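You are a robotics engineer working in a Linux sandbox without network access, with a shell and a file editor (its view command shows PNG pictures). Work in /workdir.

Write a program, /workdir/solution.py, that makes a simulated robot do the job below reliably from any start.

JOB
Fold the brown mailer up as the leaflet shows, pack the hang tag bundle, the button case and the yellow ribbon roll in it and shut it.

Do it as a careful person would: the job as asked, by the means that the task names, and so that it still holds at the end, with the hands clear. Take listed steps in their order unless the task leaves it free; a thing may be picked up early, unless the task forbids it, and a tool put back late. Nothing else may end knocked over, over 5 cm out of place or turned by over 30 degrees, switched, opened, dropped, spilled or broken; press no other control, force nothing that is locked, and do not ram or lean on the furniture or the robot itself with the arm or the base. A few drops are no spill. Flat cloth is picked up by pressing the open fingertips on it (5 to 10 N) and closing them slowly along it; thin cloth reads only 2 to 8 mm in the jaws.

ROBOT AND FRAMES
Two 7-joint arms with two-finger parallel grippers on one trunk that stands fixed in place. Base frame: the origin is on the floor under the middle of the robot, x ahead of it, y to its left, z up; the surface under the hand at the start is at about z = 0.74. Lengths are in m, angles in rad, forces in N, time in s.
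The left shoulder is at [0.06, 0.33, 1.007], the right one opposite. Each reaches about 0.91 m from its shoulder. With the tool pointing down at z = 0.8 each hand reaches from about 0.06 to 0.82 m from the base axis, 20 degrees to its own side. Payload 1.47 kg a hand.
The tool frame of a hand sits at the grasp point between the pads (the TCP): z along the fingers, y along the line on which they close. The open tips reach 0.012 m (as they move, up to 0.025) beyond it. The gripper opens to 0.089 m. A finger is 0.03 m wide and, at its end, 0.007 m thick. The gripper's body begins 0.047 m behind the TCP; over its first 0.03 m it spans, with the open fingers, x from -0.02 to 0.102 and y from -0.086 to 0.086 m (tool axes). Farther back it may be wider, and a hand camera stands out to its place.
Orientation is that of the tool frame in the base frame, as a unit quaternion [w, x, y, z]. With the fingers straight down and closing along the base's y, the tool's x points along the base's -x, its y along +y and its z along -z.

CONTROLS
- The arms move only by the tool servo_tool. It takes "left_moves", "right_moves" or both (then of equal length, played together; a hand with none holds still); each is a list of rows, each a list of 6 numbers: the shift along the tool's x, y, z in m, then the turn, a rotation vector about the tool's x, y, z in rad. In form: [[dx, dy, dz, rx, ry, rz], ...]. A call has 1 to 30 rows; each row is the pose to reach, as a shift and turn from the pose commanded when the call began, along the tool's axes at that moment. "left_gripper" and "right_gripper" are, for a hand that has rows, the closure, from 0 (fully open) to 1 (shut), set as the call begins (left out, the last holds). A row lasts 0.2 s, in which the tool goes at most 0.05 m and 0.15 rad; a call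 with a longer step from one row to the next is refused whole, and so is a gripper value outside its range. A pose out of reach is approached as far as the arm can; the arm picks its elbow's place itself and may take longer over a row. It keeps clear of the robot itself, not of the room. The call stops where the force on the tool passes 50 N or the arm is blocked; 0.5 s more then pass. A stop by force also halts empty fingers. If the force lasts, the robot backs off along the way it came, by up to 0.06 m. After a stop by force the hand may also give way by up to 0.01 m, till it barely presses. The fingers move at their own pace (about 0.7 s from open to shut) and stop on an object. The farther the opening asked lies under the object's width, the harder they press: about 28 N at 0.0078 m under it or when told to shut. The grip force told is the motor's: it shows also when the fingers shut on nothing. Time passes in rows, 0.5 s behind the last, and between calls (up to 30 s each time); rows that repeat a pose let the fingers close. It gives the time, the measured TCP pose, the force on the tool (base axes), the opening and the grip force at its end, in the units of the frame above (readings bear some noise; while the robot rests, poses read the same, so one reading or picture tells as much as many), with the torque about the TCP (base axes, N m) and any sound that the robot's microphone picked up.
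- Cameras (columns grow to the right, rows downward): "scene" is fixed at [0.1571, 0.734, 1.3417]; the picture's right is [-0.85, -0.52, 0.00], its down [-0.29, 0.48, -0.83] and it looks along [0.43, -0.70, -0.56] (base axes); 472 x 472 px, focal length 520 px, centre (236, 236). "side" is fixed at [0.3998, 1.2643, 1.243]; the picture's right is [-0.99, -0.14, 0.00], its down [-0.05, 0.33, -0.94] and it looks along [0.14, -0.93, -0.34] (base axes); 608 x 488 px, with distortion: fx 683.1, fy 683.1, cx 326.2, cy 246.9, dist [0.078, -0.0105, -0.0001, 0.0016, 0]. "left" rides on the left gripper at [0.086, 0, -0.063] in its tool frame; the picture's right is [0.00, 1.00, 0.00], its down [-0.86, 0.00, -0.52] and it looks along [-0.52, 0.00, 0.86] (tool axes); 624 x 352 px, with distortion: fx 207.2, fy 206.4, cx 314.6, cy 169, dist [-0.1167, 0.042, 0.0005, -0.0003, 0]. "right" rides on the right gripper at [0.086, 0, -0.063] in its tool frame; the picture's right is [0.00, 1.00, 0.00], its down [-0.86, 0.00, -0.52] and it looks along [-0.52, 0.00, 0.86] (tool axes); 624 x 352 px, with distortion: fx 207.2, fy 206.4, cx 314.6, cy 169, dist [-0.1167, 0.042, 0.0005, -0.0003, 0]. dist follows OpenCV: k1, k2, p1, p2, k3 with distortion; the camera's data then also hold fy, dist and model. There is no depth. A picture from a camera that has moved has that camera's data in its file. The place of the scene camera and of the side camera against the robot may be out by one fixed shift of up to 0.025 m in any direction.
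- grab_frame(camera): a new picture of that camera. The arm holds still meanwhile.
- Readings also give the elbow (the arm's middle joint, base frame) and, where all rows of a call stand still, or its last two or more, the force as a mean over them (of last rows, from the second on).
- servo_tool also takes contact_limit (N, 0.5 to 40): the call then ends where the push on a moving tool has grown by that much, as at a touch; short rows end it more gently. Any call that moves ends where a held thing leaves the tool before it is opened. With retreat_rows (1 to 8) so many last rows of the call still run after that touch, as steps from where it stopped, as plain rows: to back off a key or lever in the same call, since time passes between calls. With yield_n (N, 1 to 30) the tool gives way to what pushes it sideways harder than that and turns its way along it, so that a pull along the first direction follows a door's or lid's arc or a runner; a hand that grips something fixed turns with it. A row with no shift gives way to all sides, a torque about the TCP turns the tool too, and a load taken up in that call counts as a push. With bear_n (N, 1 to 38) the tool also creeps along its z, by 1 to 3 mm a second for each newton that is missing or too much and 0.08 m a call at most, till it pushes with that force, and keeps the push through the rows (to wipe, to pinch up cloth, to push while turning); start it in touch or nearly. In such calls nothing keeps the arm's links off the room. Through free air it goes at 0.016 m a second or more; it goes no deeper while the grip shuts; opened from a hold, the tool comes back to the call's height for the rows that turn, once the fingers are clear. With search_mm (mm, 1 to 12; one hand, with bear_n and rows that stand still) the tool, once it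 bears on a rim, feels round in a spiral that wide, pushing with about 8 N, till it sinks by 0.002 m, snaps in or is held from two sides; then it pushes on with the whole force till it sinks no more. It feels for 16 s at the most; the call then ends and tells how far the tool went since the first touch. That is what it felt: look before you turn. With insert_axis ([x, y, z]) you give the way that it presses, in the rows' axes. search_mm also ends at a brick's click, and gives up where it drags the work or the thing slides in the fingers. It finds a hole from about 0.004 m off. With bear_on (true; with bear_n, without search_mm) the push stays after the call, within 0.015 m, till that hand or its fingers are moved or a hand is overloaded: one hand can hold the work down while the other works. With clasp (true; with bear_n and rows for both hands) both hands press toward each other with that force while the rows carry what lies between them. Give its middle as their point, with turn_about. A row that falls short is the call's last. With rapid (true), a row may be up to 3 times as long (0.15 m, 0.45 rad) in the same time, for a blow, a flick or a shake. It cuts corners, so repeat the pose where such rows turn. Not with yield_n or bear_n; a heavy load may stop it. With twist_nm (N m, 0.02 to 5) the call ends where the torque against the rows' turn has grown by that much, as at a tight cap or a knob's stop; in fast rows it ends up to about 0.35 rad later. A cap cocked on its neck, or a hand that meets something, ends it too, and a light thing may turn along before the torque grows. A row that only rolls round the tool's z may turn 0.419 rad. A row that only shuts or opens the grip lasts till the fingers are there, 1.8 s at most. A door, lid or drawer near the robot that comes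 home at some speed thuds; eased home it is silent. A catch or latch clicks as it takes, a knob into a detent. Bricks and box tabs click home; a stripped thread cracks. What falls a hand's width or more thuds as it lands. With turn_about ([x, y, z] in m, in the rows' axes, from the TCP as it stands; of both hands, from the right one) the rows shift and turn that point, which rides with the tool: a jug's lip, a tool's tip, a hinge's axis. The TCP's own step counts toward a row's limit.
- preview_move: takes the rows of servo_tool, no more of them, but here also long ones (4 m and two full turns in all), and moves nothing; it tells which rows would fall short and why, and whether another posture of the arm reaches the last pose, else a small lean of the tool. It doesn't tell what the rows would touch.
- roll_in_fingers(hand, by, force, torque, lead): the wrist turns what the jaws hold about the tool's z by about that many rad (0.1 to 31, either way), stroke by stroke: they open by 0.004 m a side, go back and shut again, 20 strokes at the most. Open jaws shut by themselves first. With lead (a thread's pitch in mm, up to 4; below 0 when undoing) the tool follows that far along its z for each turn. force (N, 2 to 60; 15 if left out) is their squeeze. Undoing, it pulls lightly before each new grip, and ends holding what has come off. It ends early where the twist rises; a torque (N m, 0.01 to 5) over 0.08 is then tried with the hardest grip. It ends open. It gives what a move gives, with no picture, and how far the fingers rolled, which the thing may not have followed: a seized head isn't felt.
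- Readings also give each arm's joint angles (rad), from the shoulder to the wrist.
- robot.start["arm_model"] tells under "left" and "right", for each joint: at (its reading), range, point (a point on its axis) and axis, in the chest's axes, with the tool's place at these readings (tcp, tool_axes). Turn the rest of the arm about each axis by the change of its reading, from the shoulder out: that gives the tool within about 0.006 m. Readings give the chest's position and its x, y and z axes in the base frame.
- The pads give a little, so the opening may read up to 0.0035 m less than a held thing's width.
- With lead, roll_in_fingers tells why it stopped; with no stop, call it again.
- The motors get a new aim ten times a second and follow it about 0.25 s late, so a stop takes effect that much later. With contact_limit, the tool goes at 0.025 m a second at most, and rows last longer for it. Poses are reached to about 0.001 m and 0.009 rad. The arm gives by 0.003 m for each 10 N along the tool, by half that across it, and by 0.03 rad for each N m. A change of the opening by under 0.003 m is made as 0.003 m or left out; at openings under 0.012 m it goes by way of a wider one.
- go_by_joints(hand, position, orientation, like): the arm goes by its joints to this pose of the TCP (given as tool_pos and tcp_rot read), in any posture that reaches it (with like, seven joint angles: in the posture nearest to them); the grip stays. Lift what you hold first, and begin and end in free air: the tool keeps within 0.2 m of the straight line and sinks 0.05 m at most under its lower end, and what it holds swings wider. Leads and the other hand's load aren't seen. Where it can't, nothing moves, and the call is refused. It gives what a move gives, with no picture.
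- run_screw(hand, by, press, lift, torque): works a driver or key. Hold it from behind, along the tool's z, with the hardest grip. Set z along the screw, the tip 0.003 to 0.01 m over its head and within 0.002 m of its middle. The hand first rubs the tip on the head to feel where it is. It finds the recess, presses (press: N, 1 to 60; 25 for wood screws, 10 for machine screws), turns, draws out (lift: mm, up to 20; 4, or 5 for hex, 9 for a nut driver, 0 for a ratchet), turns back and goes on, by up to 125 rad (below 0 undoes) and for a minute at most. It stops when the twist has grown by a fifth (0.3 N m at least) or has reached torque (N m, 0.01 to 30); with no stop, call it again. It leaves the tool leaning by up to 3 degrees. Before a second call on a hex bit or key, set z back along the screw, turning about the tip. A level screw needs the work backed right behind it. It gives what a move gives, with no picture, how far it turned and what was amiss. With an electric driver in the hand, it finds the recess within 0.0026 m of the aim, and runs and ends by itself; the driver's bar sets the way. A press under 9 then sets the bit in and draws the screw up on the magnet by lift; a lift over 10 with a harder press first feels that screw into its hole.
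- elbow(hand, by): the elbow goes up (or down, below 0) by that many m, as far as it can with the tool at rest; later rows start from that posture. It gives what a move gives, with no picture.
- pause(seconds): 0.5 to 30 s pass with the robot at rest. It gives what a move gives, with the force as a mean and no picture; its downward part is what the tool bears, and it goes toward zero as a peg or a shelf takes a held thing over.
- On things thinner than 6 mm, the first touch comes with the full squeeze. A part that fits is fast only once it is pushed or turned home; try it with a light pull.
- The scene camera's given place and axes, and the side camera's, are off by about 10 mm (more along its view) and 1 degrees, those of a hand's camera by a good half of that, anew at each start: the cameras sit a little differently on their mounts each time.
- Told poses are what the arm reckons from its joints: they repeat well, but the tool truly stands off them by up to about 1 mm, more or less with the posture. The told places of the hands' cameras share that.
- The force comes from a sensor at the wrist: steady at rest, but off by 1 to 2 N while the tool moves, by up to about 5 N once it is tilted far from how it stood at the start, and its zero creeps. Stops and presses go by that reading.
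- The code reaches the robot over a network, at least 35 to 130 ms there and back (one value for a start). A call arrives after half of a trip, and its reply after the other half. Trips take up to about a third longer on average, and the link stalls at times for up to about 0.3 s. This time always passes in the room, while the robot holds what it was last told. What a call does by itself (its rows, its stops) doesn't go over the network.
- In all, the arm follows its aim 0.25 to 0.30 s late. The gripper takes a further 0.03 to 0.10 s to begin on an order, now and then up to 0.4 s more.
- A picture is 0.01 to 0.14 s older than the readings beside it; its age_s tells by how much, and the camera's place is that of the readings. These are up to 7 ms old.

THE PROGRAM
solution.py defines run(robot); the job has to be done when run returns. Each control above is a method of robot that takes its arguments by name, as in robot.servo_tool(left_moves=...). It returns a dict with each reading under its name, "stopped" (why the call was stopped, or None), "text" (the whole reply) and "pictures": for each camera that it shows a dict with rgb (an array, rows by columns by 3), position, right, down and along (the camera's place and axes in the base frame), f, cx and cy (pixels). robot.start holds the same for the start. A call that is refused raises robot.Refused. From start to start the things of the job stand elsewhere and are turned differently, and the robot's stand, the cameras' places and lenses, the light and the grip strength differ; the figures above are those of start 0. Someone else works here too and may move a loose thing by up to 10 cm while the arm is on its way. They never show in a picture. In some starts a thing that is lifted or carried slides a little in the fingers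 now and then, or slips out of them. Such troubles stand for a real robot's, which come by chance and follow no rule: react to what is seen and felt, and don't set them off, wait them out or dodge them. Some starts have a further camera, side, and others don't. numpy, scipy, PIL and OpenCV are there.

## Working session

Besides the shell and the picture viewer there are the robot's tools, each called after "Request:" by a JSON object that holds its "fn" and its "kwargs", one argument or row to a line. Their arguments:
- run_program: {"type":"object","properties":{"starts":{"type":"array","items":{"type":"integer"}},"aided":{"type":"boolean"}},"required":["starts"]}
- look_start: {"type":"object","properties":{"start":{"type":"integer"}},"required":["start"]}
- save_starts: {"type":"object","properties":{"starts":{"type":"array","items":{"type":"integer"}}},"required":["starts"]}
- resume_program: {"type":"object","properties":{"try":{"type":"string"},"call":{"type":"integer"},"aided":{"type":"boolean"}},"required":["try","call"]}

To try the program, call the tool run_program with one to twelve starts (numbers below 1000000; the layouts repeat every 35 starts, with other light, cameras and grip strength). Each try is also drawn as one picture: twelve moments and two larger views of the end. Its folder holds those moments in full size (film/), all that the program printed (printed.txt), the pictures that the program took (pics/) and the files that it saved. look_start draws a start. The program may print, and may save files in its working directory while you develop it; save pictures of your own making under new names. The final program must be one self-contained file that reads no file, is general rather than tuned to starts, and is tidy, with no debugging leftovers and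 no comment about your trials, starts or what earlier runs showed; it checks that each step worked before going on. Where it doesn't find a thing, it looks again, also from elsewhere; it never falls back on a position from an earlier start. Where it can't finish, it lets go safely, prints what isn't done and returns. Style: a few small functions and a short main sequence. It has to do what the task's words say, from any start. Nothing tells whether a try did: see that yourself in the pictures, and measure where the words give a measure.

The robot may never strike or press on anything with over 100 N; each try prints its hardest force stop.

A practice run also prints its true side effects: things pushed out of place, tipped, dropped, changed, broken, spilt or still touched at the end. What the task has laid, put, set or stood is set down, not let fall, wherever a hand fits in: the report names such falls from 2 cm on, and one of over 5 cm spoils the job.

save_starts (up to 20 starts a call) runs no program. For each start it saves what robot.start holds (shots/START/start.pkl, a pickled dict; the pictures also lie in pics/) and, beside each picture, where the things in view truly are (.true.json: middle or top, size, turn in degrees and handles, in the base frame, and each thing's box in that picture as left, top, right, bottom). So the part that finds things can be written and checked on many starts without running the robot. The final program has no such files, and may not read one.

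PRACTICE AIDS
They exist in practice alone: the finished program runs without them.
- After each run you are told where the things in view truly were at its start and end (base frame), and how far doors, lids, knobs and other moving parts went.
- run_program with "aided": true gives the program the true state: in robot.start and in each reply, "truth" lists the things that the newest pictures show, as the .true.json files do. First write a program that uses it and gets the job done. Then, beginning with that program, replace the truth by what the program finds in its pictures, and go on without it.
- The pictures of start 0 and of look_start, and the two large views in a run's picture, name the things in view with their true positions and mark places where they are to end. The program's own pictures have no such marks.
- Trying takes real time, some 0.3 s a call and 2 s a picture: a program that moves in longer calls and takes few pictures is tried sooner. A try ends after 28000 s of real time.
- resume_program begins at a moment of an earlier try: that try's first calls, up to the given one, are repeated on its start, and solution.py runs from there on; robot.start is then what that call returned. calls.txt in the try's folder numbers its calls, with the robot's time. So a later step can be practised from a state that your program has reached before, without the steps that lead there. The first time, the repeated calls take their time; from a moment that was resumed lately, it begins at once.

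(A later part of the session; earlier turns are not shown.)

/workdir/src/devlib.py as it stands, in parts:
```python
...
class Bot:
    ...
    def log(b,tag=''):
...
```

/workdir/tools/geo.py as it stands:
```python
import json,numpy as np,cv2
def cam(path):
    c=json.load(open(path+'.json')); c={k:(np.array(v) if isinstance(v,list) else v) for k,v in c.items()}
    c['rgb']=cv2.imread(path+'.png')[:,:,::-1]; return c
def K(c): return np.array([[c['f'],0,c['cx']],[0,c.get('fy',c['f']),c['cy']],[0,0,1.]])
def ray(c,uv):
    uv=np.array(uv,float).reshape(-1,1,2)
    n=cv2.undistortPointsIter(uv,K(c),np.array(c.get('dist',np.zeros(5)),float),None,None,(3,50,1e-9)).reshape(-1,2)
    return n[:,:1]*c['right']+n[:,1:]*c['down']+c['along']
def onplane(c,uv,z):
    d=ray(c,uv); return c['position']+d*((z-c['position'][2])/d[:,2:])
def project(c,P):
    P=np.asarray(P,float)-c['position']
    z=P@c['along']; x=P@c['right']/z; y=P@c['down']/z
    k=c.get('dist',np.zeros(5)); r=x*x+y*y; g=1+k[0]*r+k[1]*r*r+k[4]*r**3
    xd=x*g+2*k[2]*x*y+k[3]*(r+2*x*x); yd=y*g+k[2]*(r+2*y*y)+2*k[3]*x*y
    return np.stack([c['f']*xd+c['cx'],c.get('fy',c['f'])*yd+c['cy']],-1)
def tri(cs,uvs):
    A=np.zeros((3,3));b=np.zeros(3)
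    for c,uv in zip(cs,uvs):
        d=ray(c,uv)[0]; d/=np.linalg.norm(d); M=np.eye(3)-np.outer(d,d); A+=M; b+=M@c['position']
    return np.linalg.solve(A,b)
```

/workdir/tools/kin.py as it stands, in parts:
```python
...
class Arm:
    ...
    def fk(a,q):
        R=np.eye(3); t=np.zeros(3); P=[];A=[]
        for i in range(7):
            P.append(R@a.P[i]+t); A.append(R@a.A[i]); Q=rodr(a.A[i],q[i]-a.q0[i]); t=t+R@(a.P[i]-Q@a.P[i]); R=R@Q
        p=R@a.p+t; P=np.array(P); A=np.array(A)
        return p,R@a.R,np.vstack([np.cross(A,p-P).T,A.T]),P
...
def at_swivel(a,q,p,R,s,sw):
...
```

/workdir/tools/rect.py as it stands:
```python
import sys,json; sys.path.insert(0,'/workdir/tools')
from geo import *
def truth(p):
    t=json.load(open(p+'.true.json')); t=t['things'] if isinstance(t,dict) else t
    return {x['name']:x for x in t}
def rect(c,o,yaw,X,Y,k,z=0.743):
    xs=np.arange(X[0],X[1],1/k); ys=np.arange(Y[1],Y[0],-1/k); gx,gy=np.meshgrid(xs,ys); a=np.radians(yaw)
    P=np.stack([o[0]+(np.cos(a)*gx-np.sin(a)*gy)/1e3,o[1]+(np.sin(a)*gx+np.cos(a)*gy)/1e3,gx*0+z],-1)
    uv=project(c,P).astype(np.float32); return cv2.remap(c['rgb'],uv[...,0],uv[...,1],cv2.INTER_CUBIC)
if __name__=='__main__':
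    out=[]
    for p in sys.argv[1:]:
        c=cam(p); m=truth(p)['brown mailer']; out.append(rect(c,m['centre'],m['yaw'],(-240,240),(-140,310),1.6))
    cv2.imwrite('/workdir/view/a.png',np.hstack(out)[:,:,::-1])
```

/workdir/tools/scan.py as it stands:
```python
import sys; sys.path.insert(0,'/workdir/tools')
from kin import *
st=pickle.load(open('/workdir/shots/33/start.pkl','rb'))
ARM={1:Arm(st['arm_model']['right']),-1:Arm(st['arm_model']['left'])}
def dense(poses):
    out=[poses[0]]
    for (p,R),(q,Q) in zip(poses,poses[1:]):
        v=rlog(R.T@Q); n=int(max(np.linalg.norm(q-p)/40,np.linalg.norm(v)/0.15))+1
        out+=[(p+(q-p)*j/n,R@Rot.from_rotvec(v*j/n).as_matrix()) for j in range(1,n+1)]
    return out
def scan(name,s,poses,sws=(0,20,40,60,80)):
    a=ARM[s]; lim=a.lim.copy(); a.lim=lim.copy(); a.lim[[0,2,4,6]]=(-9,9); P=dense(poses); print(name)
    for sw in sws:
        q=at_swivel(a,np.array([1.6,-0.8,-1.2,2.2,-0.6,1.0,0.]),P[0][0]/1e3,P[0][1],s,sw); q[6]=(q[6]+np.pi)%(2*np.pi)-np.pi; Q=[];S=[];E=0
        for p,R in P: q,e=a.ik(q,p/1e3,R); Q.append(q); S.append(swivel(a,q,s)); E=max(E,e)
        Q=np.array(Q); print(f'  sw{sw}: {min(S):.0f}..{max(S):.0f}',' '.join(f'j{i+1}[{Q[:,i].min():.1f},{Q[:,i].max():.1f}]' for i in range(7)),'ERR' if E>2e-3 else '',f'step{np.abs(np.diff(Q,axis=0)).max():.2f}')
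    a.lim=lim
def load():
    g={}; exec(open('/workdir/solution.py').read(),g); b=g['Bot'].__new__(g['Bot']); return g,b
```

```bash
cd /workdir && ls runs/039_start33 runs/038_start33; for r in 037 038 039; do echo == $r; sed -n '/^def main/,$p' runs/${r}_start33/solution.py 2>/dev/null; cut -c1-230 runs/${r}_start33/printed.txt | tail -22; done; python3 - <<'EOF'
import sys; sys.path.insert(0,'tools')
from geo import *
c=cam('shots/1/pics/000_right'); print(onplane(c,[(172,15),(180,45),(80,52),(190,290)],0.0),onplane(c,[(80,52),(190,290)],0.74))
c=cam('shots/11/pics/000_right'); print(onplane(c,[(185,20),(205,100)],0.0),onplane(c,[(137,106)],0.74))
c=cam('shots/3/pics/000_right'); print(onplane(c,[(150,20),(180,95)],0.0),onplane(c,[(78,100)],0.74))
EOF
```

```text
runs/038_start33:
calls.txt
film
film.png
printed.txt
rec.pkl
solution.py

runs/039_start33:
calls.txt
film
film.png
printed.txt
rec.pkl
solution.py
== 037
def main(b):
    b.log()
    pinch(b,-1,4); press_top(b,-1)
  frame [501.   0.] -89.7
#0 | l[-90   9  96]F[-0.5 -0.4 -0.2]w0 r[ 45 -59  32]F[-0.1  0.9 -0.4]w3 m[0 0 2]y-89t0 F90 eLB90 eLF90 Li107 Lo90 Lt70 eRF90 Ri106 Ro90 Rt70 tabl(83.9,3.1) tabr(82.5,3.3)
#4 pinch L4| l[-89  -9  19]F[ 1.7 -1.  -0.3]w12 r[ 44 -58  32]F[-2.8  1.6  0. ]w3 m[0 1 2]y-89t0 F89 eLB90 eLF90 Li108 Lo90 Lt70 eRB90 eRF90 Ri106 Ro90 Rt70 tabl(83.9,3.1) tabr(82.2,3.2)
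#5 open| l[-91  -8  19]F[-0.4 -0.4 -0.4]w23 r[ 45 -59  32]F[-0.4  0.9 -0.4]w3 m[0 0 2]y-90t0 F90 eLB90 eLF90 Li108 Lo90 Lt70 eRB90 eRF90 Ri106 Ro90 Rt70 tabl(83.8,3.2) tabr(82.1,3.3)
#9 z62| l[-89  10  74]F[-2.3 -2.5  8.6]w0 r[ 45 -59  32]F[ 0.   1.9 -1.8]w3 m[1 1 2]y-90t0 F90 eLB90 eLF90 Li107 Lo90 Lt70 eRF90 Ri105 Ro90 Rt70 tabl(83.7,3.1) tabr(82.0,3.2)
#10 z59| l[-89  10  74]F[-3.1 -3.9 14.1]w0 r[ 45 -59  31]F[-0.1  2.1 -2.1]w3 m[1 1 2]y-90t0 F90 eLB90 eLF90 Li107 Lo90 Lt70 eRF90 Ri105 Ro90 Rt70 tabl(83.7,3.1) tabr(81.9,3.3)
#11 z56| l[-89  10  73]F[-2.8 -5.7 19.6]w0 r[ 45 -59  32]F[-0.3  2.2 -2.2]w3 m[1 1 2]y-90t0 F90 eLB90 eLF90 Li107 Lo90 Lt70 eRF90 Ri105 Ro90 Rt70 tabl(83.6,3.1) tabr(81.8,3.3)
#12 z53| l[-88  10  73]F[-3.8 -5.7 24.5]w0 r[ 45 -59  31]F[-0.2  2.3 -2.6]w3 m[1 1 2]y-90t0 F90 eLB91 eLF90 Li107 Lo90 Lt70 eRF90 Ri105 Ro90 Rt70 tabl(83.4,3.1) tabr(81.8,3.3)
#13 up| l[-89  10  96]F[-0.5 -0.2 -0.3]w0 r[ 45 -59  32]F[-0.2  0.9 -0.2]w3 m[0 0 2]y-90t0 F90 eLB90 eLF90 Li107 Lo90 Lt70 eRF90 Ri105 Ro90 Rt70 tabl(83.6,3.1) tabr(81.8,3.3)
== 038
def main(b):
    b.log()
    b.go({},grip={1:30},wait=3,tag='let'); b.go({1:front_grip(b,1,back=70)})
    pinch(b,-1,0,0); press_top(b,-1)
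  frame [501.   0.] -89.7
#0 | l[-90   9  96]F[-0.5 -0.4 -0.2]w0 r[ 45 -59  32]F[-0.1  0.9 -0.4]w3 m[0 0 2]y-89t0 F90 eLB90 Li107 Lo90 Lt70 lid8 eRB90 Ri106 Ro90 Rt70 tabl(83.9,3.1) tabr(82.5,3.3)
#1 let| l[-90  10  96]F[-0.5 -0.3 -0.2]w0 r[ 45 -59  32]F[-0.3  1.  -0.1]w30 m[0 0 1]y-89t0 F90 eLB90 Li107 Lo90 Lt70 lid8 eRB90 Ri106 Ro90 Rt70 tabl(83.9,3.1) tabr(82.4,3.3)
#6 pinch L0| l[-90  -8  19]F[-0.7 -0.6 -0.3]w9 r[ 75 -59  95]F[-0.4  0.9 -0.1]w30 m[0 0 2]y-90t0 B85 F90 eLB90 Li110 Lo90 Lt70 Ri106 Ro90 Rt70 tabl(87.0,3.0) tabr(82.5,3.2)
#7 up3| l[-90  -8  22]F[-0.5 -0.5 -1.1]w9 r[ 75 -59  95]F[-0.3  1.  -0.2]w30 m[0 0 4]y-90t0 B85 F90 eLB90 Li110 Lo90 Lt70 Ri106 Ro90 Rt70 tabl(87.0,3.0) tabr(82.3,3.3)
#8 dn3| l[-90  -8  19]F[-0.3  0.3  0.3]w9 r[ 75 -59  95]F[-0.4  0.9 -0.1]w30 m[0 0 2]y-90t0 B85 F90 eLB90 Li110 Lo90 Lt70 Ri106 Ro90 Rt70 tabl(87.1,3.0) tabr(82.3,3.2)
#9 dn8| l[-89  -7  19]F[ 0.1 -1.   7.7]w9 r[ 75 -59  95]F[-0.2  0.6  0.1]w30 m[2 2 2]y-90t0 B85 F90 eLB90 Li110 Lo90 Lt70 Ri106 Ro90 Rt70 tabl(87.0,3.0) tabr(82.2,3.2)
#10 up| l[-90  -8  19]F[-0.8 -0.5 -0.1]w9 r[ 75 -59  95]F[-0.3  0.9 -0.2]w30 m[0 0 2]y-90t0 B85 F90 eLB90 Li110 Lo90 Lt70 Ri106 Ro90 Rt70 tabl(87.1,3.0) tabr(82.1,3.3)
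#11 open| l[-90  -8  19]F[-0.5 -0.4 -0.5]w23 r[ 75 -59  95]F[-0.4  0.9  0. ]w30 m[0 0 1]y-90t0 B85 F90 eLB90 Li109 Lo90 Lt69 Ri106 Ro90 Rt70 tabl(85.7,3.1) tabr(82.1,3.2)
#15 z62| l[-90  10  74]F[-1.9 -2.4  8.5]w0 r[ 75 -59  95]F[-0.3  1.  -0.1]w30 m[0 0 1]y-90t0 F90 eLB90 Li109 Lo90 Lt70 lid8 Ri106 Ro90 Rt70 tabl(85.7,3.1) tabr(82.1,3.2)
#16 z59| l[-89  10  73]F[-2.6 -4.  14. ]w0 r[ 75 -59  95]F[-0.6  1.   0. ]w30 m[0 0 1]y-90t0 F89 eLB90 Li109 Lo90 Lt70 lid8 Ri105 Ro90 Rt70 tabl(85.7,3.1) tabr(82.0,3.3)
#17 z56| l[-89  10  73]F[-2.4 -4.4 19.1]w0 r[ 75 -59  96]F[-0.5  1.  -0.3]w30 m[0 0 1]y-90t0 F89 eLB90 Li110 Lo90 Lt69 lid8 Ri105 Ro90 Rt70 tabl(85.6,3.1) tabr(82.0,3.2)
#18 z53| l[-89  10  73]F[-3.7 -6.  24.6]w0 r[ 75 -59  96]F[-0.3  1.  -0.2]w30 m[0 0 1]y-90t0 F89 eLB90 Li110 Lo90 Lt69 lid8 Ri105 Ro90 Rt70 tabl(85.6,3.0) tabr(81.9,3.3)
#19 up| l[-90   9  96]F[-0.5 -0.2 -0.3]w0 r[ 75 -59  95]F[-0.3  0.9 -0.1]w30 m[0 0 1]y-90t0 F89 eLB90 Li109 Lo90 Lt70 lid8 Ri105 Ro90 Rt70 tabl(85.5,3.1) tabr(81.9,3.3)
== 039
def main(b):
    b.log()
    b.go({},grip={1:30},wait=3); b.go({1:front_grip(b,1,back=70)}); b.go({1:b.shifted(1,(150,0,60))})
    pinch(b,-1,0,(5,4,3)); press_top(b,-1); b.go({-1:b.shifted(-1,(-150,0,60))})
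    b.sync(); pinch(b,1,6,(4,3,3)); press_top(b,1)
#9 dn| l[-89  -7  26]F[-1.3 -0.5 16.5]w9 r[225 -59 156]F[-0.2  0.7  0. ]w30 m[1 2 2]y-90t0 B85 Li110 Lt70 lid8 Ri106 Rt70 tabl(87.1,3.0) tabr(82.3,3.2)
#10 dn| l[-88  -7  26]F[-2.3 -2.4 23. ]w9 r[225 -59 156]F[-0.4  0.8 -0.1]w30 m[1 2 2]y-90t0 B85 Li109 Lt71 lid8 Ri106 Rt70 tabl(87.1,2.9) tabr(82.2,3.2)
#11 open| l[-89  -7  26]F[-0.7 -0.2 -0.3]w23 r[225 -58 156]F[-0.1  1.   0.1]w30 m[1 2 1]y-90t0 B84 Li106 Lt73 lid8 Ri106 Rt70 tabl(85.9,2.7) tabr(82.1,3.3)
#12 up| l[-90 -39  93]F[-1.2 -0.1 -0.8]w23 r[225 -58 156]F[-0.4  0.9  0.1]w30 m[1 2 1]y-90t0 B84 Li106 Lt73 lid8 Rt70 tabl(85.9,2.7)
[-0.1  0.4 -0.2]
#15 z62| l[-89  10  73]F[-1.  -1.7  6.3]w0 r[225 -59 156]F[-0.4  1.   0. ]w30 m[1 2 1]y-90t0 B87 Li98 Lt81 lid8 Rt70 tabl(85.9,1.8) heard: click, click
#16 z59| l[-88  10  72]F[-0.7 -2.2 11.8]w0 r[225 -59 156]F[-0.4  0.9  0. ]w30 m[1 2 1]y-90t0 B88 Li98 Lt81 lid8 Rt70 tabl(85.9,1.7)
#17 z56| l[-88  10  72]F[-1.7 -5.  17.6]w0 r[225 -59 156]F[-0.4  1.   0. ]w30 m[1 2 1]y-90t0 B88 Li97 Lt83 lid8 Rt70 tabl(86.5,1.5)
#18 up| l[-89  10 106]F[-0.6 -0.2 -0.3]w0 r[225 -59 156]F[-0.2  1.  -0.2]w30 m[-1  2  1]y-90t0 B88 Li96 Lt83 lid8 Rt70 tabl(85.9,1.6)
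  frame [503.   1.] -90.0
#23 pinch| l[-239    7  167]F[-0.6 -0.2 -0.3]w0 r[91 -9 25]F[ 1.  -1.  -1.2]w9 m[0 0 2]y-90t0 B88 Li96 Lt83 lid8 Ri109 Rt71 tabr(87.0,2.9)
13.5
#24 dn| l[-239    7  167]F[-0.5 -0.1 -0.5]w0 r[90 -9 25]F[ 3.2 -4.2  7.8]w9 m[0 0 1]y-90t0 B88 Li96 Lt83 lid8 Ri109 Rt71 tabr(87.1,2.9)
#25 dn| l[-238    7  167]F[-0.5 -0.2 -0.5]w0 r[90 -9 25]F[ 4.3 -5.8 12.4]w10 m[0 0 1]y-90t0 B88 Li96 Lt83 lid8 Ri107 Rt74 tabr(87.1,2.6)
#26 dn| l[-239    7  167]F[-0.5 -0.2 -0.5]w0 r[89 -7 24]F[ 3.3 -3.8 13.6]w10 m[-2  2  1]y-90t0 B88 Li96 Lt83 lid8 Ri101 Rt79 tabr(87.1,2.0)
#27 open| l[-239    7  167]F[-0.5  0.  -0.5]w0 r[89 -7 24]F[ 1.2 -1.  -1.2]w24 m[-2  2  1]y-90t0 B88 Li96 Lt83 lid8 Ri100 Rt80 tabr(85.8,2.0)
#28 up| l[-238    7  167]F[-0.3  0.1 -0.2]w0 r[ 90 -40  95]F[ 1.1 -0.9 -1.1]w24 m[-2  2  1]y-90t0 B88 Lt83 lid8 Ri100 Rt80 tabr(85.8,2.0)
[-0.4  0.  -0.4]
#31 z62| l[-238    7  167]F[-0.3  0.1 -0.2]w0 r[89 10 72]F[ 1.1 -2.8  6.5]w0 m[-1  2  1]y-90t0 Lt83 lid8 Ri99 Rt81 tabr(85.8,1.8) heard: click, click
#32 z59| l[-238    7  167]F[-0.3  0.1 -0.2]w0 r[88 10 72]F[ 2.7 -5.1 12.1]w0 m[-1  2  1]y-90t0 Lt83 lid8 Ri99 Rt81 tabr(85.9,1.7)
#33 z56| l[-238    6  167]F[-0.3  0.2 -0.2]w0 r[88 10 72]F[ 4.2 -7.4 17.8]w0 m[-1  2  1]y-90t0 Lt83 lid8 Ri95 Rt85 tabr(87.1,1.2)
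#34 up| l[-238    7  167]F[-0.3 -0.1 -0.4]w0 r[ 90  10 105]F[ 1.1 -0.7 -0.9]w0 m[-1  2  1]y-90t0 Lt83 lid8 Ri94 Rt85 tabr(85.8,1.4)
[[ 2.06152233e-01 -7.66754646e-01  0.00000000e+00]
 [ 3.25727810e-01 -7.68248491e-01  0.00000000e+00]
 [ 3.53236175e-01 -1.26882360e+00  0.00000000e+00]
 [ 2.55055398e+00 -1.46126282e+00 -2.22044605e-16]] [[ 0.35889964 -0.49929881  0.74      ]
 [ 1.08590804 -0.56296959  0.74      ]]
[[ 0.18214264 -0.83206079  0.        ]
 [ 0.5623432  -0.82649532  0.        ]] [[ 0.41423982 -0.58299868  0.74      ]]
[[ 0.15707847 -0.86518637  0.        ]
 [ 0.50056945 -0.83056402  0.        ]] [[ 0.37040923 -0.55000742  0.74      ]]
```

```bash
cd /workdir && sed -n '/^def pinch/,/^def main/p' runs/039_start33/solution.py; sed -n '/^def press_top/,/^def /p' runs/039_start33/solution.py; for r in 034 035 036; do echo == $r; sed -n '/^def main/,$p' runs/${r}_start33/solution.py; done; cut -c1-200 runs/036_start33/printed.txt | tail -24; python3 - <<'EOF'
import pickle
R=pickle.load(open('/workdir/runs/039_start33/rec.pkl','rb'))
print([r[2]['text'] for r in R if 'click' in r[2]['text']][0][:1500]); print([r[2].keys() for r in R if 'click' in r[2]['text']][0])
EOF
```

```text
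def pinch(b,s,g,dz):
    b.go({s:roll_pose(b,s,(102,70),0,24,-42,28)},grip={s:24},wait=2)
    b.go({s:roll_pose(b,s,(102,18),0,24,-22,28)},v=15)
    b.go({s:roll_pose(b,s,(95,18),0,10,-22,28)},v=15)
    b.go({},grip={s:g},wait=4,tag='pinch'); print(b.last[HAND[s]+'_grasp_force'])
    for d in dz: b.go({s:b.shifted(s,(0,0,-d))},v=4,wait=2,tag='dn')
    b.go({},grip={s:24},wait=4,tag='open')
    b.go({s:b.shifted(s,(0,-30,80))},tag='up'); print(np.round(b.meas(s)[0]-b.cmd[s][0],1))
def press_top(b,s):
    P=lambda z,y=-4: b.pose((s*90,y,z),lean(25,-90),(0,1,0),(-15,0,TIP))
    b.go({s:P(80)},grip={s:0},wait=2)
    b.go({s:P(70)})
    for z in (62,59,56): b.go({s:P(z)},v=3,wait=2,tag='z%d'%z)
    b.go({s:P(100)},tag='up')
def main(b):
def press_top(b,s):
    P=lambda z,y=-4: b.pose((s*90,y,z),lean(25,-90),(0,1,0),(-15,0,TIP))
    b.go({s:P(80)},grip={s:0},wait=2)
    b.go({s:P(70)})
    for z in (60,58,56,54,52): b.go({s:P(z)},v=3,wait=2,tag='z%d'%z)
    b.go({s:P(90)},tag='up')
def pinch(b,s,g,dz):
def press_top(b,s):
    P=lambda z,y=-4: b.pose((s*90,y,z),lean(25,-90),(0,1,0),(-15,0,TIP))
    b.go({s:P(80)},grip={s:0},wait=2)
    b.go({s:P(70)})
    for z in (62,59,56): b.go({s:P(z)},v=3,wait=2,tag='z%d'%z)
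    b.go({s:P(100)},tag='up')
def main(b):
== 034
def main(b):
    b.go({1:b.shifted(1,(0,-40,70))},tag='up'); b.snap('right')
    b.go({1:b.pose((90,0,90),lean(25,-90),(0,1,0),(0,0,TIP))},grip={1:0},tag='over')
    b.go({1:b.pose((90,0,74),lean(25,-90),(0,1,0),(-15,0,TIP))})
    for z in (69,67,66,65,64,63,62): b.go({1:b.pose((90,0,z),lean(25,-90),(0,1,0),(-15,0,TIP))},v=3,wait=2,tag='z%d'%z)
    b.go({1:b.shifted(1,(0,0,30))},tag='up',wait=10); b.snap('right','side')
== 035
def main(b):
    s=1
    b.go({s:roll_pose(b,s,(96,25),0,48,-22,28)},v=5,tag='25')
    for w,z in((38,19),(30,14),(26,11),(22,11),(18,11),(14,11),(10,11)):
        b.go({s:roll_pose(b,s,(96,z),0,w,-22,28)},grip={s:w},v=10,wait=2,tag='w%d'%w)
    b.snap('side','right')
    b.go({},grip={s:24},wait=4,tag='open')
    b.go({-s:[lid_pose(b,75),lid_pose(b,75,-200)]},tag='away')
    press_top(b,s); b.snap('side','right')
== 036
def main(b):
    press_top(b,1); b.go({1:b.shifted(1,(30,-50,80)),-1:b.shifted(-1,(0,-100,30))}); home(b,1,-1); b.snap('right','left'); b.sync()
    roll_side(b,-1,False); b.snap('side')
#8 up| l[-198  131  188]F[-0.2 -0.1 -0.5]w0 r[89 10 97]F[ 0.7 -0.9 -1.5]w0 m[1 0 1]y-89t0 B83 F85 eLF100 lid8 eRF90 Ri108 Ro90 Rt70
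  frame [501.   0.] -89.4
#17 grip| l[-257  -15   27]F[-0.4 -0.2 -0.3]w0 r[ 45 -59  32]F[-0.4  1.   0. ]w3 m[1 0 2]y-89t0 B83 F90 eLF100 eRB90 eRF90 Ri108 Ro90 Rt70
#18 lift| l[-257  -15   26]F[-0.4 -0.1 -0.4]w0 r[ 49 -58  61]F[-0.5  1.6 -0.5]w3 m[ 1  1 36]y-89t8 B83 F89 eLF100 eRB90 eRF90 Ri108 Ro90 Rt70
  J [0.62, 0.4, -0.84, 2.66, 2.0, 1.25, -1.6] [0.15, 0.17, 0.32, 2.4, 1.02, 0.55, 1.14] elbow z [1.26, 1.29]
#19 under| l[-210  -15   26]F[-0.3  0.  -0.3]w0 r[ 49 -59  60]F[-0.3  1.3 -0.4]w3 m[ 0  0 31]y-89t10 B83 F84 eLF100 eRB90 eRF90 Ri108 Ro90 Rt70
#20 down| l[-207  -16   44]F[-0.2 -0.5 -1.4]w0 r[ 44 -59  33]F[-0.5  1.1  1.4]w3 m[0 1 3]y-90t1 B83 F89 eLF100 Li7 Lo20 Lt8 eRB90 eRF90 Ri108 Ro90 Rt70
#21 90| l[-104  -16  114]F[-1.   0.2 -0.6]w0 r[ 45 -59  32]F[0.7 0.7 0.4]w3 m[0 0 2]y-90t0 F89 eLF100 Li6 Lo85 Lt7 eRB90 eRF90 Ri107 Ro90 Rt70
#23 open| l[-124  -15   77]F[-0.9  0.  -0.1]w47 r[ 45 -59  32]F[0.2 0.8 0. ]w3 m[1 0 2]y-89t0 F89 eLB90 eLF100 Li4 Lo84 Lt4 eRB90 eRF90 Ri107 Ro90 Rt70
#24 in| l[-94 -14  76]F[-3.8  0.6  0.7]w48 r[ 46 -58  32]F[ 2.7  0.6 -0.6]w3 m[2 1 2]y-90t0 F90 eLB93 eLF100 Li12 Lo91 Lt21 eRF90 Ri107 Ro90 Rt70
#25 27| l[-80 -15  68]F[-2.5  0.2  2.1]w48 r[ 45 -59  31]F[ 1.6  0.7 -1.5]w3 m[1 0 2]y-90t0 F90 eLB93 eLF101 Li11 Lo91 Lt70 eRF90 Ri107 Ro90 Rt70
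#26 0| l[-72 -15  55]F[-0.8 -1.1  2.8]w48 r[ 44 -59  31]F[-0.2  1.3 -2.3]w3 m[0 0 2]y-89t0 F90 eLB93 eLF101 Li28 Lo91 Lt87 eRB90 eRF90 Ri107 Ro90 Rt70
#27 25| l[-71  -8  32]F[-0.5 -0.6  2. ]w48 r[ 44 -59  32]F[ 0.1  1.7 -2.2]w3 m[1 1 2]y-90t0 F90 eLB92 eLF97 Li48 Lo90 Lt91 eRB90 eRF90 Ri107 Ro90 Rt70
#28 w38| l[-76  -8  26]F[-0.  -0.2  1.1]w38 r[ 44 -59  32]F[-0.8  0.9 -1.3]w3 m[0 0 2]y-89t0 F90 eLB90 eLF92 Li56 Lo89 Lt93 eRB90 eRF90 Ri107 Ro90 Rt70
#29 w30| l[-80  -8  22]F[ 0.5 -0.4  1.2]w30 r[ 44 -59  32]F[-1.1  1.  -1.4]w3 m[0 0 2]y-90t0 F90 eLB90 eLF90 Li64 Lo89 Lt94 eRB90 eRF90 Ri107 Ro90 Rt70
#30 w24| l[-82  -9  21]F[ 1.5 -0.5  3.6]w26 r[ 44 -59  31]F[-1.8  1.2 -2.1]w3 m[0 0 2]y-90t0 F90 eLB90 eLF90 Li68 Lo89 Lt94 eRB90 eRF90 Ri107 Ro90 Rt70
#31 w17| l[-86  -8  22]F[ 1.5 -1.   5.6]w19 r[ 44 -59  31]F[-1.8  1.5 -2.2]w3 m[0 1 2]y-90t0 F90 eLB89 eLF90 Li91 Lo89 Lt78 eRB90 eRF90 Ri107 Ro90 Rt70
#32 w10| l[-89  -8  22]F[ 1.5 -0.8  5.3]w12 r[ 44 -59  31]F[-2.8  1.5 -1.8]w3 m[0 1 2]y-90t0 F90 eLB90 eLF90 Li108 Lo90 Lt70 eRB90 eRF90 Ri107 Ro90 Rt70
#37 z60| l[-90  10  73]F[-2.8 -3.8 12.6]w0 r[ 45 -59  31]F[-0.1  2.  -1.8]w3 m[1 1 2]y-90t0 F90 eLB90 eLF90 Li107 Lo90 Lt70 eRF90 Ri106 Ro90 Rt70
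#38 z58| l[-89  10  73]F[-3.5 -4.7 16.4]w0 r[ 45 -59  31]F[ 0.2  2.1 -2.2]w3 m[1 1 2]y-90t0 F90 eLB90 eLF90 Li108 Lo90 Lt70 eRF90 Ri106 Ro90 Rt70
#39 z56| l[-89  10  73]F[-3.6 -4.9 20. ]w0 r[ 44 -59  31]F[ 0.1  2.2 -2.3]w3 m[1 1 2]y-90t0 F90 eLB90 eLF90 Li108 Lo90 Lt70 eRF90 Ri106 Ro90 Rt70
#40 z54| l[-89  11  73]F[-4.2 -5.9 23.6]w0 r[ 44 -59  31]F[ 0.   2.1 -2.4]w3 m[1 1 2]y-90t0 F90 eLB90 eLF90 Li108 Lo90 Lt70 eRF90 Ri106 Ro90 Rt70
#41 z52| l[-89  10  73]F[-5.  -6.7 27.2]w0 r[ 45 -59  31]F[ 0.3  2.2 -2.5]w3 m[1 1 2]y-90t0 F90 eLB90 eLF90 Li108 Lo90 Lt70 eRF90 Ri106 Ro90 Rt70
#42 up| l[-90  10  96]F[-0.5 -0.4 -0.2]w0 r[ 44 -59  32]F[-0.1  0.9 -0.4]w3 m[0 0 2]y-89t0 F90 eLB90 eLF90 Li107 Lo90 Lt70 eRF90 Ri106 Ro90 Rt70
clock: 437.9
left_tool_pos: [0.5004, 0.089, 0.8347]
left_tcp_rot: [0.0, 0.976, 0.003, 0.217]
left_wrist_force: [-1.7, 1.0, 6.3]
left_mean force: [-1.69, 1.03, 6.26]
left_moment: [-0.06, 0.02, -0.03]
left_gripper_width: 0.0
left_grasp_force: 21.5
left_joint angles: [0.777, 0.456, -0.098, 1.857, 2.676, -0.538, -2.072]
left_elbow: [0.189, 0.211, 1.2468]
right_tool_pos: [0.4437, -0.2352, 0.9181]
right_tcp_rot: [-0.153, 0.693, -0.688, -0.154]
right_wrist_force: [1.0, 0.4, 0.0]
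right_mean force: [0.97, 0.44, -0.02]
right_moment: [-0.09, 0.12, 0.04]
right_gripper_width: 0.0299
right_grasp_force: 0.1
right_joint angles: [0.007, -0.19, 0.026, 2.435, 0.546, 0.962, 1.264]
right_elbow: [0.056, -0.329, 1.305]
left joints allow a turn about the tool's z of: [1.571, -5.411]
chest position: [0.0001, -0.0001, 1.007]
chest axes: [[1.0, 0.0, 0.0001], [0.0, 1.0, 0.0], [-0.0001, 0.0, 1.0]]
heard: click, click
dict_keys(['stopped', 'text', 'clock', 'left_tool_pos', 'left_tcp_rot', 'left_wrist_force', 'left_mean force', 'left_moment', 'left_gripper_width', 'left_grasp_force', 'left_joint angles', 'left_elbow', 'right_tool_pos', 'right_tcp_rot', 'right_wrist_force', 'right_mean force', 'right_moment', 'right_gripper_width', 'right_grasp_force', 'right_joint angles', 'right_elbow', "left joints allow a turn about the tool's z of", 'chest position', 'chest axes', 'heard', 'truth'])
```

```bash
cd /workdir && python3 - <<'EOF'
import sys; sys.path.insert(0,'tools')
from scan import *
np.set_printoptions(precision=2,suppress=True)
def ax(z,x):
    z=np.array(z,float);x=np.array(x,float);return np.stack([x,np.cross(z,x),z],1)
for x in(400,490,600):
  for sw in(0,15,30):
    a=ARM[1]; q=at_swivel(a,np.array([0.4,-0.3,0,2.0,0,1.3,2.]),np.array([x/1e3,-.14,1.1]),ax((0,0,-1),(0,-1,0)),1,sw); print(x,sw,q,a.fk(q)[3][3])
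EOF
grep -h "clear|\|done|\|out|" runs/02[4-7]_start33/printed.txt runs/03[01]_start33/printed.txt runs/043_start33/printed.txt | cut -c1-190
cat > /tmp/st2.py <<'EOF'
import sys,glob; sys.path.insert(0,'/workdir/tools')
from rect import *
out={}
tiles=[]
for i in range(35):
    for n in('left','right'):
        p=f'shots/{i}/pics/000_{n}'; T=truth(p); c=cam(p)
        for k in('hang tag bundle','button case','yellow ribbon roll'):
            if k in T and abs(T[k]['centre'][1]-c['position'][1])<0.12 and T[k]['centre'][0]-c['position'][0]<0.2:
                out.setdefault(k,[]).append(rect(c,T[k]['centre'],T[k]['yaw'],(-55,55),(-40,40),1.5,0.754))
rows=[np.hstack((v*11)[:11]) for v in out.values()]
cv2.imwrite('view/a.png',np.vstack(rows)[:,:,::-1])
for k,v in out.items():
    for im in v[:11]:
        im=im.astype(float)+2; q=im[35:85,70:95] if 'tag' in k else im[30:90,35:130] if 'case' in k else im[45:75,48:62]
        print(k[:6],np.round(np.percentile(np.log(q[...,0]/q[...,1]),[10,50,90]),2),np.round(np.percentile(np.log(q[...,1]/q[...,2]),[10,50,90]),2),end=' | ')
    print()
EOF
python3 /tmp/st2.py
```

```text
400 0 [ 0.51 -0.29 -0.    1.96 -0.    1.47  2.08] [ 0.03 -0.35  1.3 ]
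400 15 [ 1.18 -0.35 -0.54  1.96 -0.18  1.49  2.25] [ 0.06 -0.4   1.3 ]
400 30 [ 1.59 -0.49 -0.82  1.95 -0.35  1.55  2.41] [ 0.1  -0.44  1.28]
490 0 [ 0.41 -0.02  0.01  1.69  0.    1.48  1.99] [ 0.1  -0.31  1.3 ]
490 15 [ 1.95 -0.2  -1.39  1.68 -0.2   1.5   2.14] [ 0.13 -0.36  1.3 ]
490 30 [ 2.08 -0.4  -1.38  1.67 -0.39  1.55  2.29] [ 0.16 -0.4   1.28]
600 0 [ 0.34  0.37  0.    1.17 -0.    1.6   1.91] [ 0.21 -0.28  1.26]
600 15 [-0.05  0.42  0.56  1.17 -0.22  1.61  2.03] [ 0.22 -0.31  1.26]
600 30 [-0.28  0.53  0.97  1.15 -0.43  1.66  2.15] [ 0.24 -0.34  1.25]
#33 clear| l[-30  18  57]F[ 0.3 -0.6  0.3]w0 r[ -10 -114   90]F[ 1.3 -1.  -0.5]w0 m[1 4 2]y-66t0 F50
#18 clear| l[-31  18  57]F[-0.1 -0.  -0.1]w0 r[  -9 -114   91]F[ 1.3 -0.8 -0.2]w0 m[1 4 2]y-64t0 F50
#37 clear| l[-159  170  168]F[-0.   0.4 -0.1]w0 r[174   0  36]F[-0.1  0.6  0.4]w70 m[  3 -58   2]y-51t0 B76 F39
#18 clear| l[-31  18  57]F[ 0.1 -0.3  0.2]w0 r[ -10 -114   91]F[ 0.9 -1.  -0.8]w0 m[2 4 1]y-67t0 F49
#30 clear| l[-168  253   52]F[-0.2  0.3  0.1]w0 r[20 -6 79]F[0.2 0.2 0.1]w0 m[ 5 -1  1]y-73t0 B42 F38
#40 clear| l[-31  18  98]F[-0.5  0.1 -0.2]w0 r[ -10 -107  115]F[ 1.3 -1.1 -0.6]w0 m[1 2 1]y-72t0 B41 F84 eLF-7 eRF-7
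#53 clear| l[-158  143  183]F[ 0.   0.4 -0.3]w0 r[174  -1  35]F[-0.   0.6  0.1]w70 m[0 0 2]y-72t0 B80 F84 eRF-7
#22 out| l[-174    3    0]F[-0.4 -0.3  9.4]w70 r[168  23  76]F[0.  1.1 0.5]w0 m[ 0 -2  1]y-90t0 eLF-7 eRB91 eRF-7
#29 out| l[-174    3    0]F[-1.1  0.2  8.3]w70 r[165 -38  76]F[0.3 1.2 0.2]w0 m[-1  9  2]y-88t0 eLF-7 eRB91 eRF102
#31 done| l[-174    0   95]F[-0.3 -0.1 -0.1]w69 r[226 -38 106]F[0.2 1.2 0.2]w0 m[-1  9  1]y-88t0 eLF-7 lid8 eRF102
#44 out| l[-167   24   76]F[-0.3  0.1 -0.1]w0 r[174   3   0]F[0.  0.  8.5]w71 m[ 0 -2  1]y-87t0 eLB91 eLF-6 eRB91 eRF102
#51 out| l[-166  -38   75]F[-0.6 -0.1 -0.1]w0 r[174   3   0]F[0.8 0.5 7.7]w71 m[1 9 2]y-90t0 eLB91 eLF101 eRB91 eRF101
#53 done| l[-225  -39  106]F[-0.9 -0.2 -0.1]w0 r[174   0  95]F[-0.4  0.6 -0.1]w70 m[1 8 1]y-90t0 eLF101 lid8 eRB91 eRF101
#12 out| l[-91 -59 115]F[-0.4 -0.2 -0.5]w24 r[155  -7 200]F[-0.8  1.9  1.1]w24 m[0 1 1]y-90t0 lid6 tuck66
hang t [-0.32 -0.3  -0.06] [-0.48 -0.46 -0.11] | hang t [-0.36 -0.32 -0.02] [-0.52 -0.48  0.02] | hang t [-0.25 -0.22 -0.19] [-0.42 -0.39 -0.36] | hang t [-0.24 -0.22 -0.05] [-0.44 -0.43 -0.18] | hang t [-0.27 -0.23 -0.15] [-0.47 -0.43 -0.36] | hang t [-0.31 -0.28 -0.06] [-0.5  -0.48 -0.17] | hang t [-0.27 -0.17  0.04] [-0.48 -0.38  0.07] | hang t [-0.24 -0.2   0.03] [-0.43 -0.4  -0.01] | hang t [-0.17  0.11  0.14] [-0.43  0.08  0.16] | hang t [-0.29 -0.01  0.01] [-0.47  0.03  0.08] | hang t [-0.25 -0.02  0.05] [-0.49 -0.13  0.07] | 
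yellow [0.23 0.24 0.26] [0.69 1.4  1.57] | yellow [0.12 0.19 0.21] [0.44 1.35 1.71] | yellow [0.21 0.22 0.23] [0.77 1.26 1.48] | yellow [0.14 0.22 0.24] [0.4  1.15 1.42] | yellow [0.17 0.19 0.21] [1.12 1.34 1.53] | yellow [0.28 0.29 0.32] [0.8  1.53 1.85] | yellow [0.18 0.25 0.26] [0.61 1.44 1.76] | yellow [0.15 0.21 0.23] [0.53 1.32 1.57] | yellow [0.19 0.2  0.21] [1.32 1.6  1.75] | yellow [0.04 0.06 0.14] [0.2  0.22 0.61] | 
button [0.62 0.75 0.92] [-0.05  0.    0.11] | button [0.25 0.7  0.87] [-0.08 -0.03  0.15] | 
```

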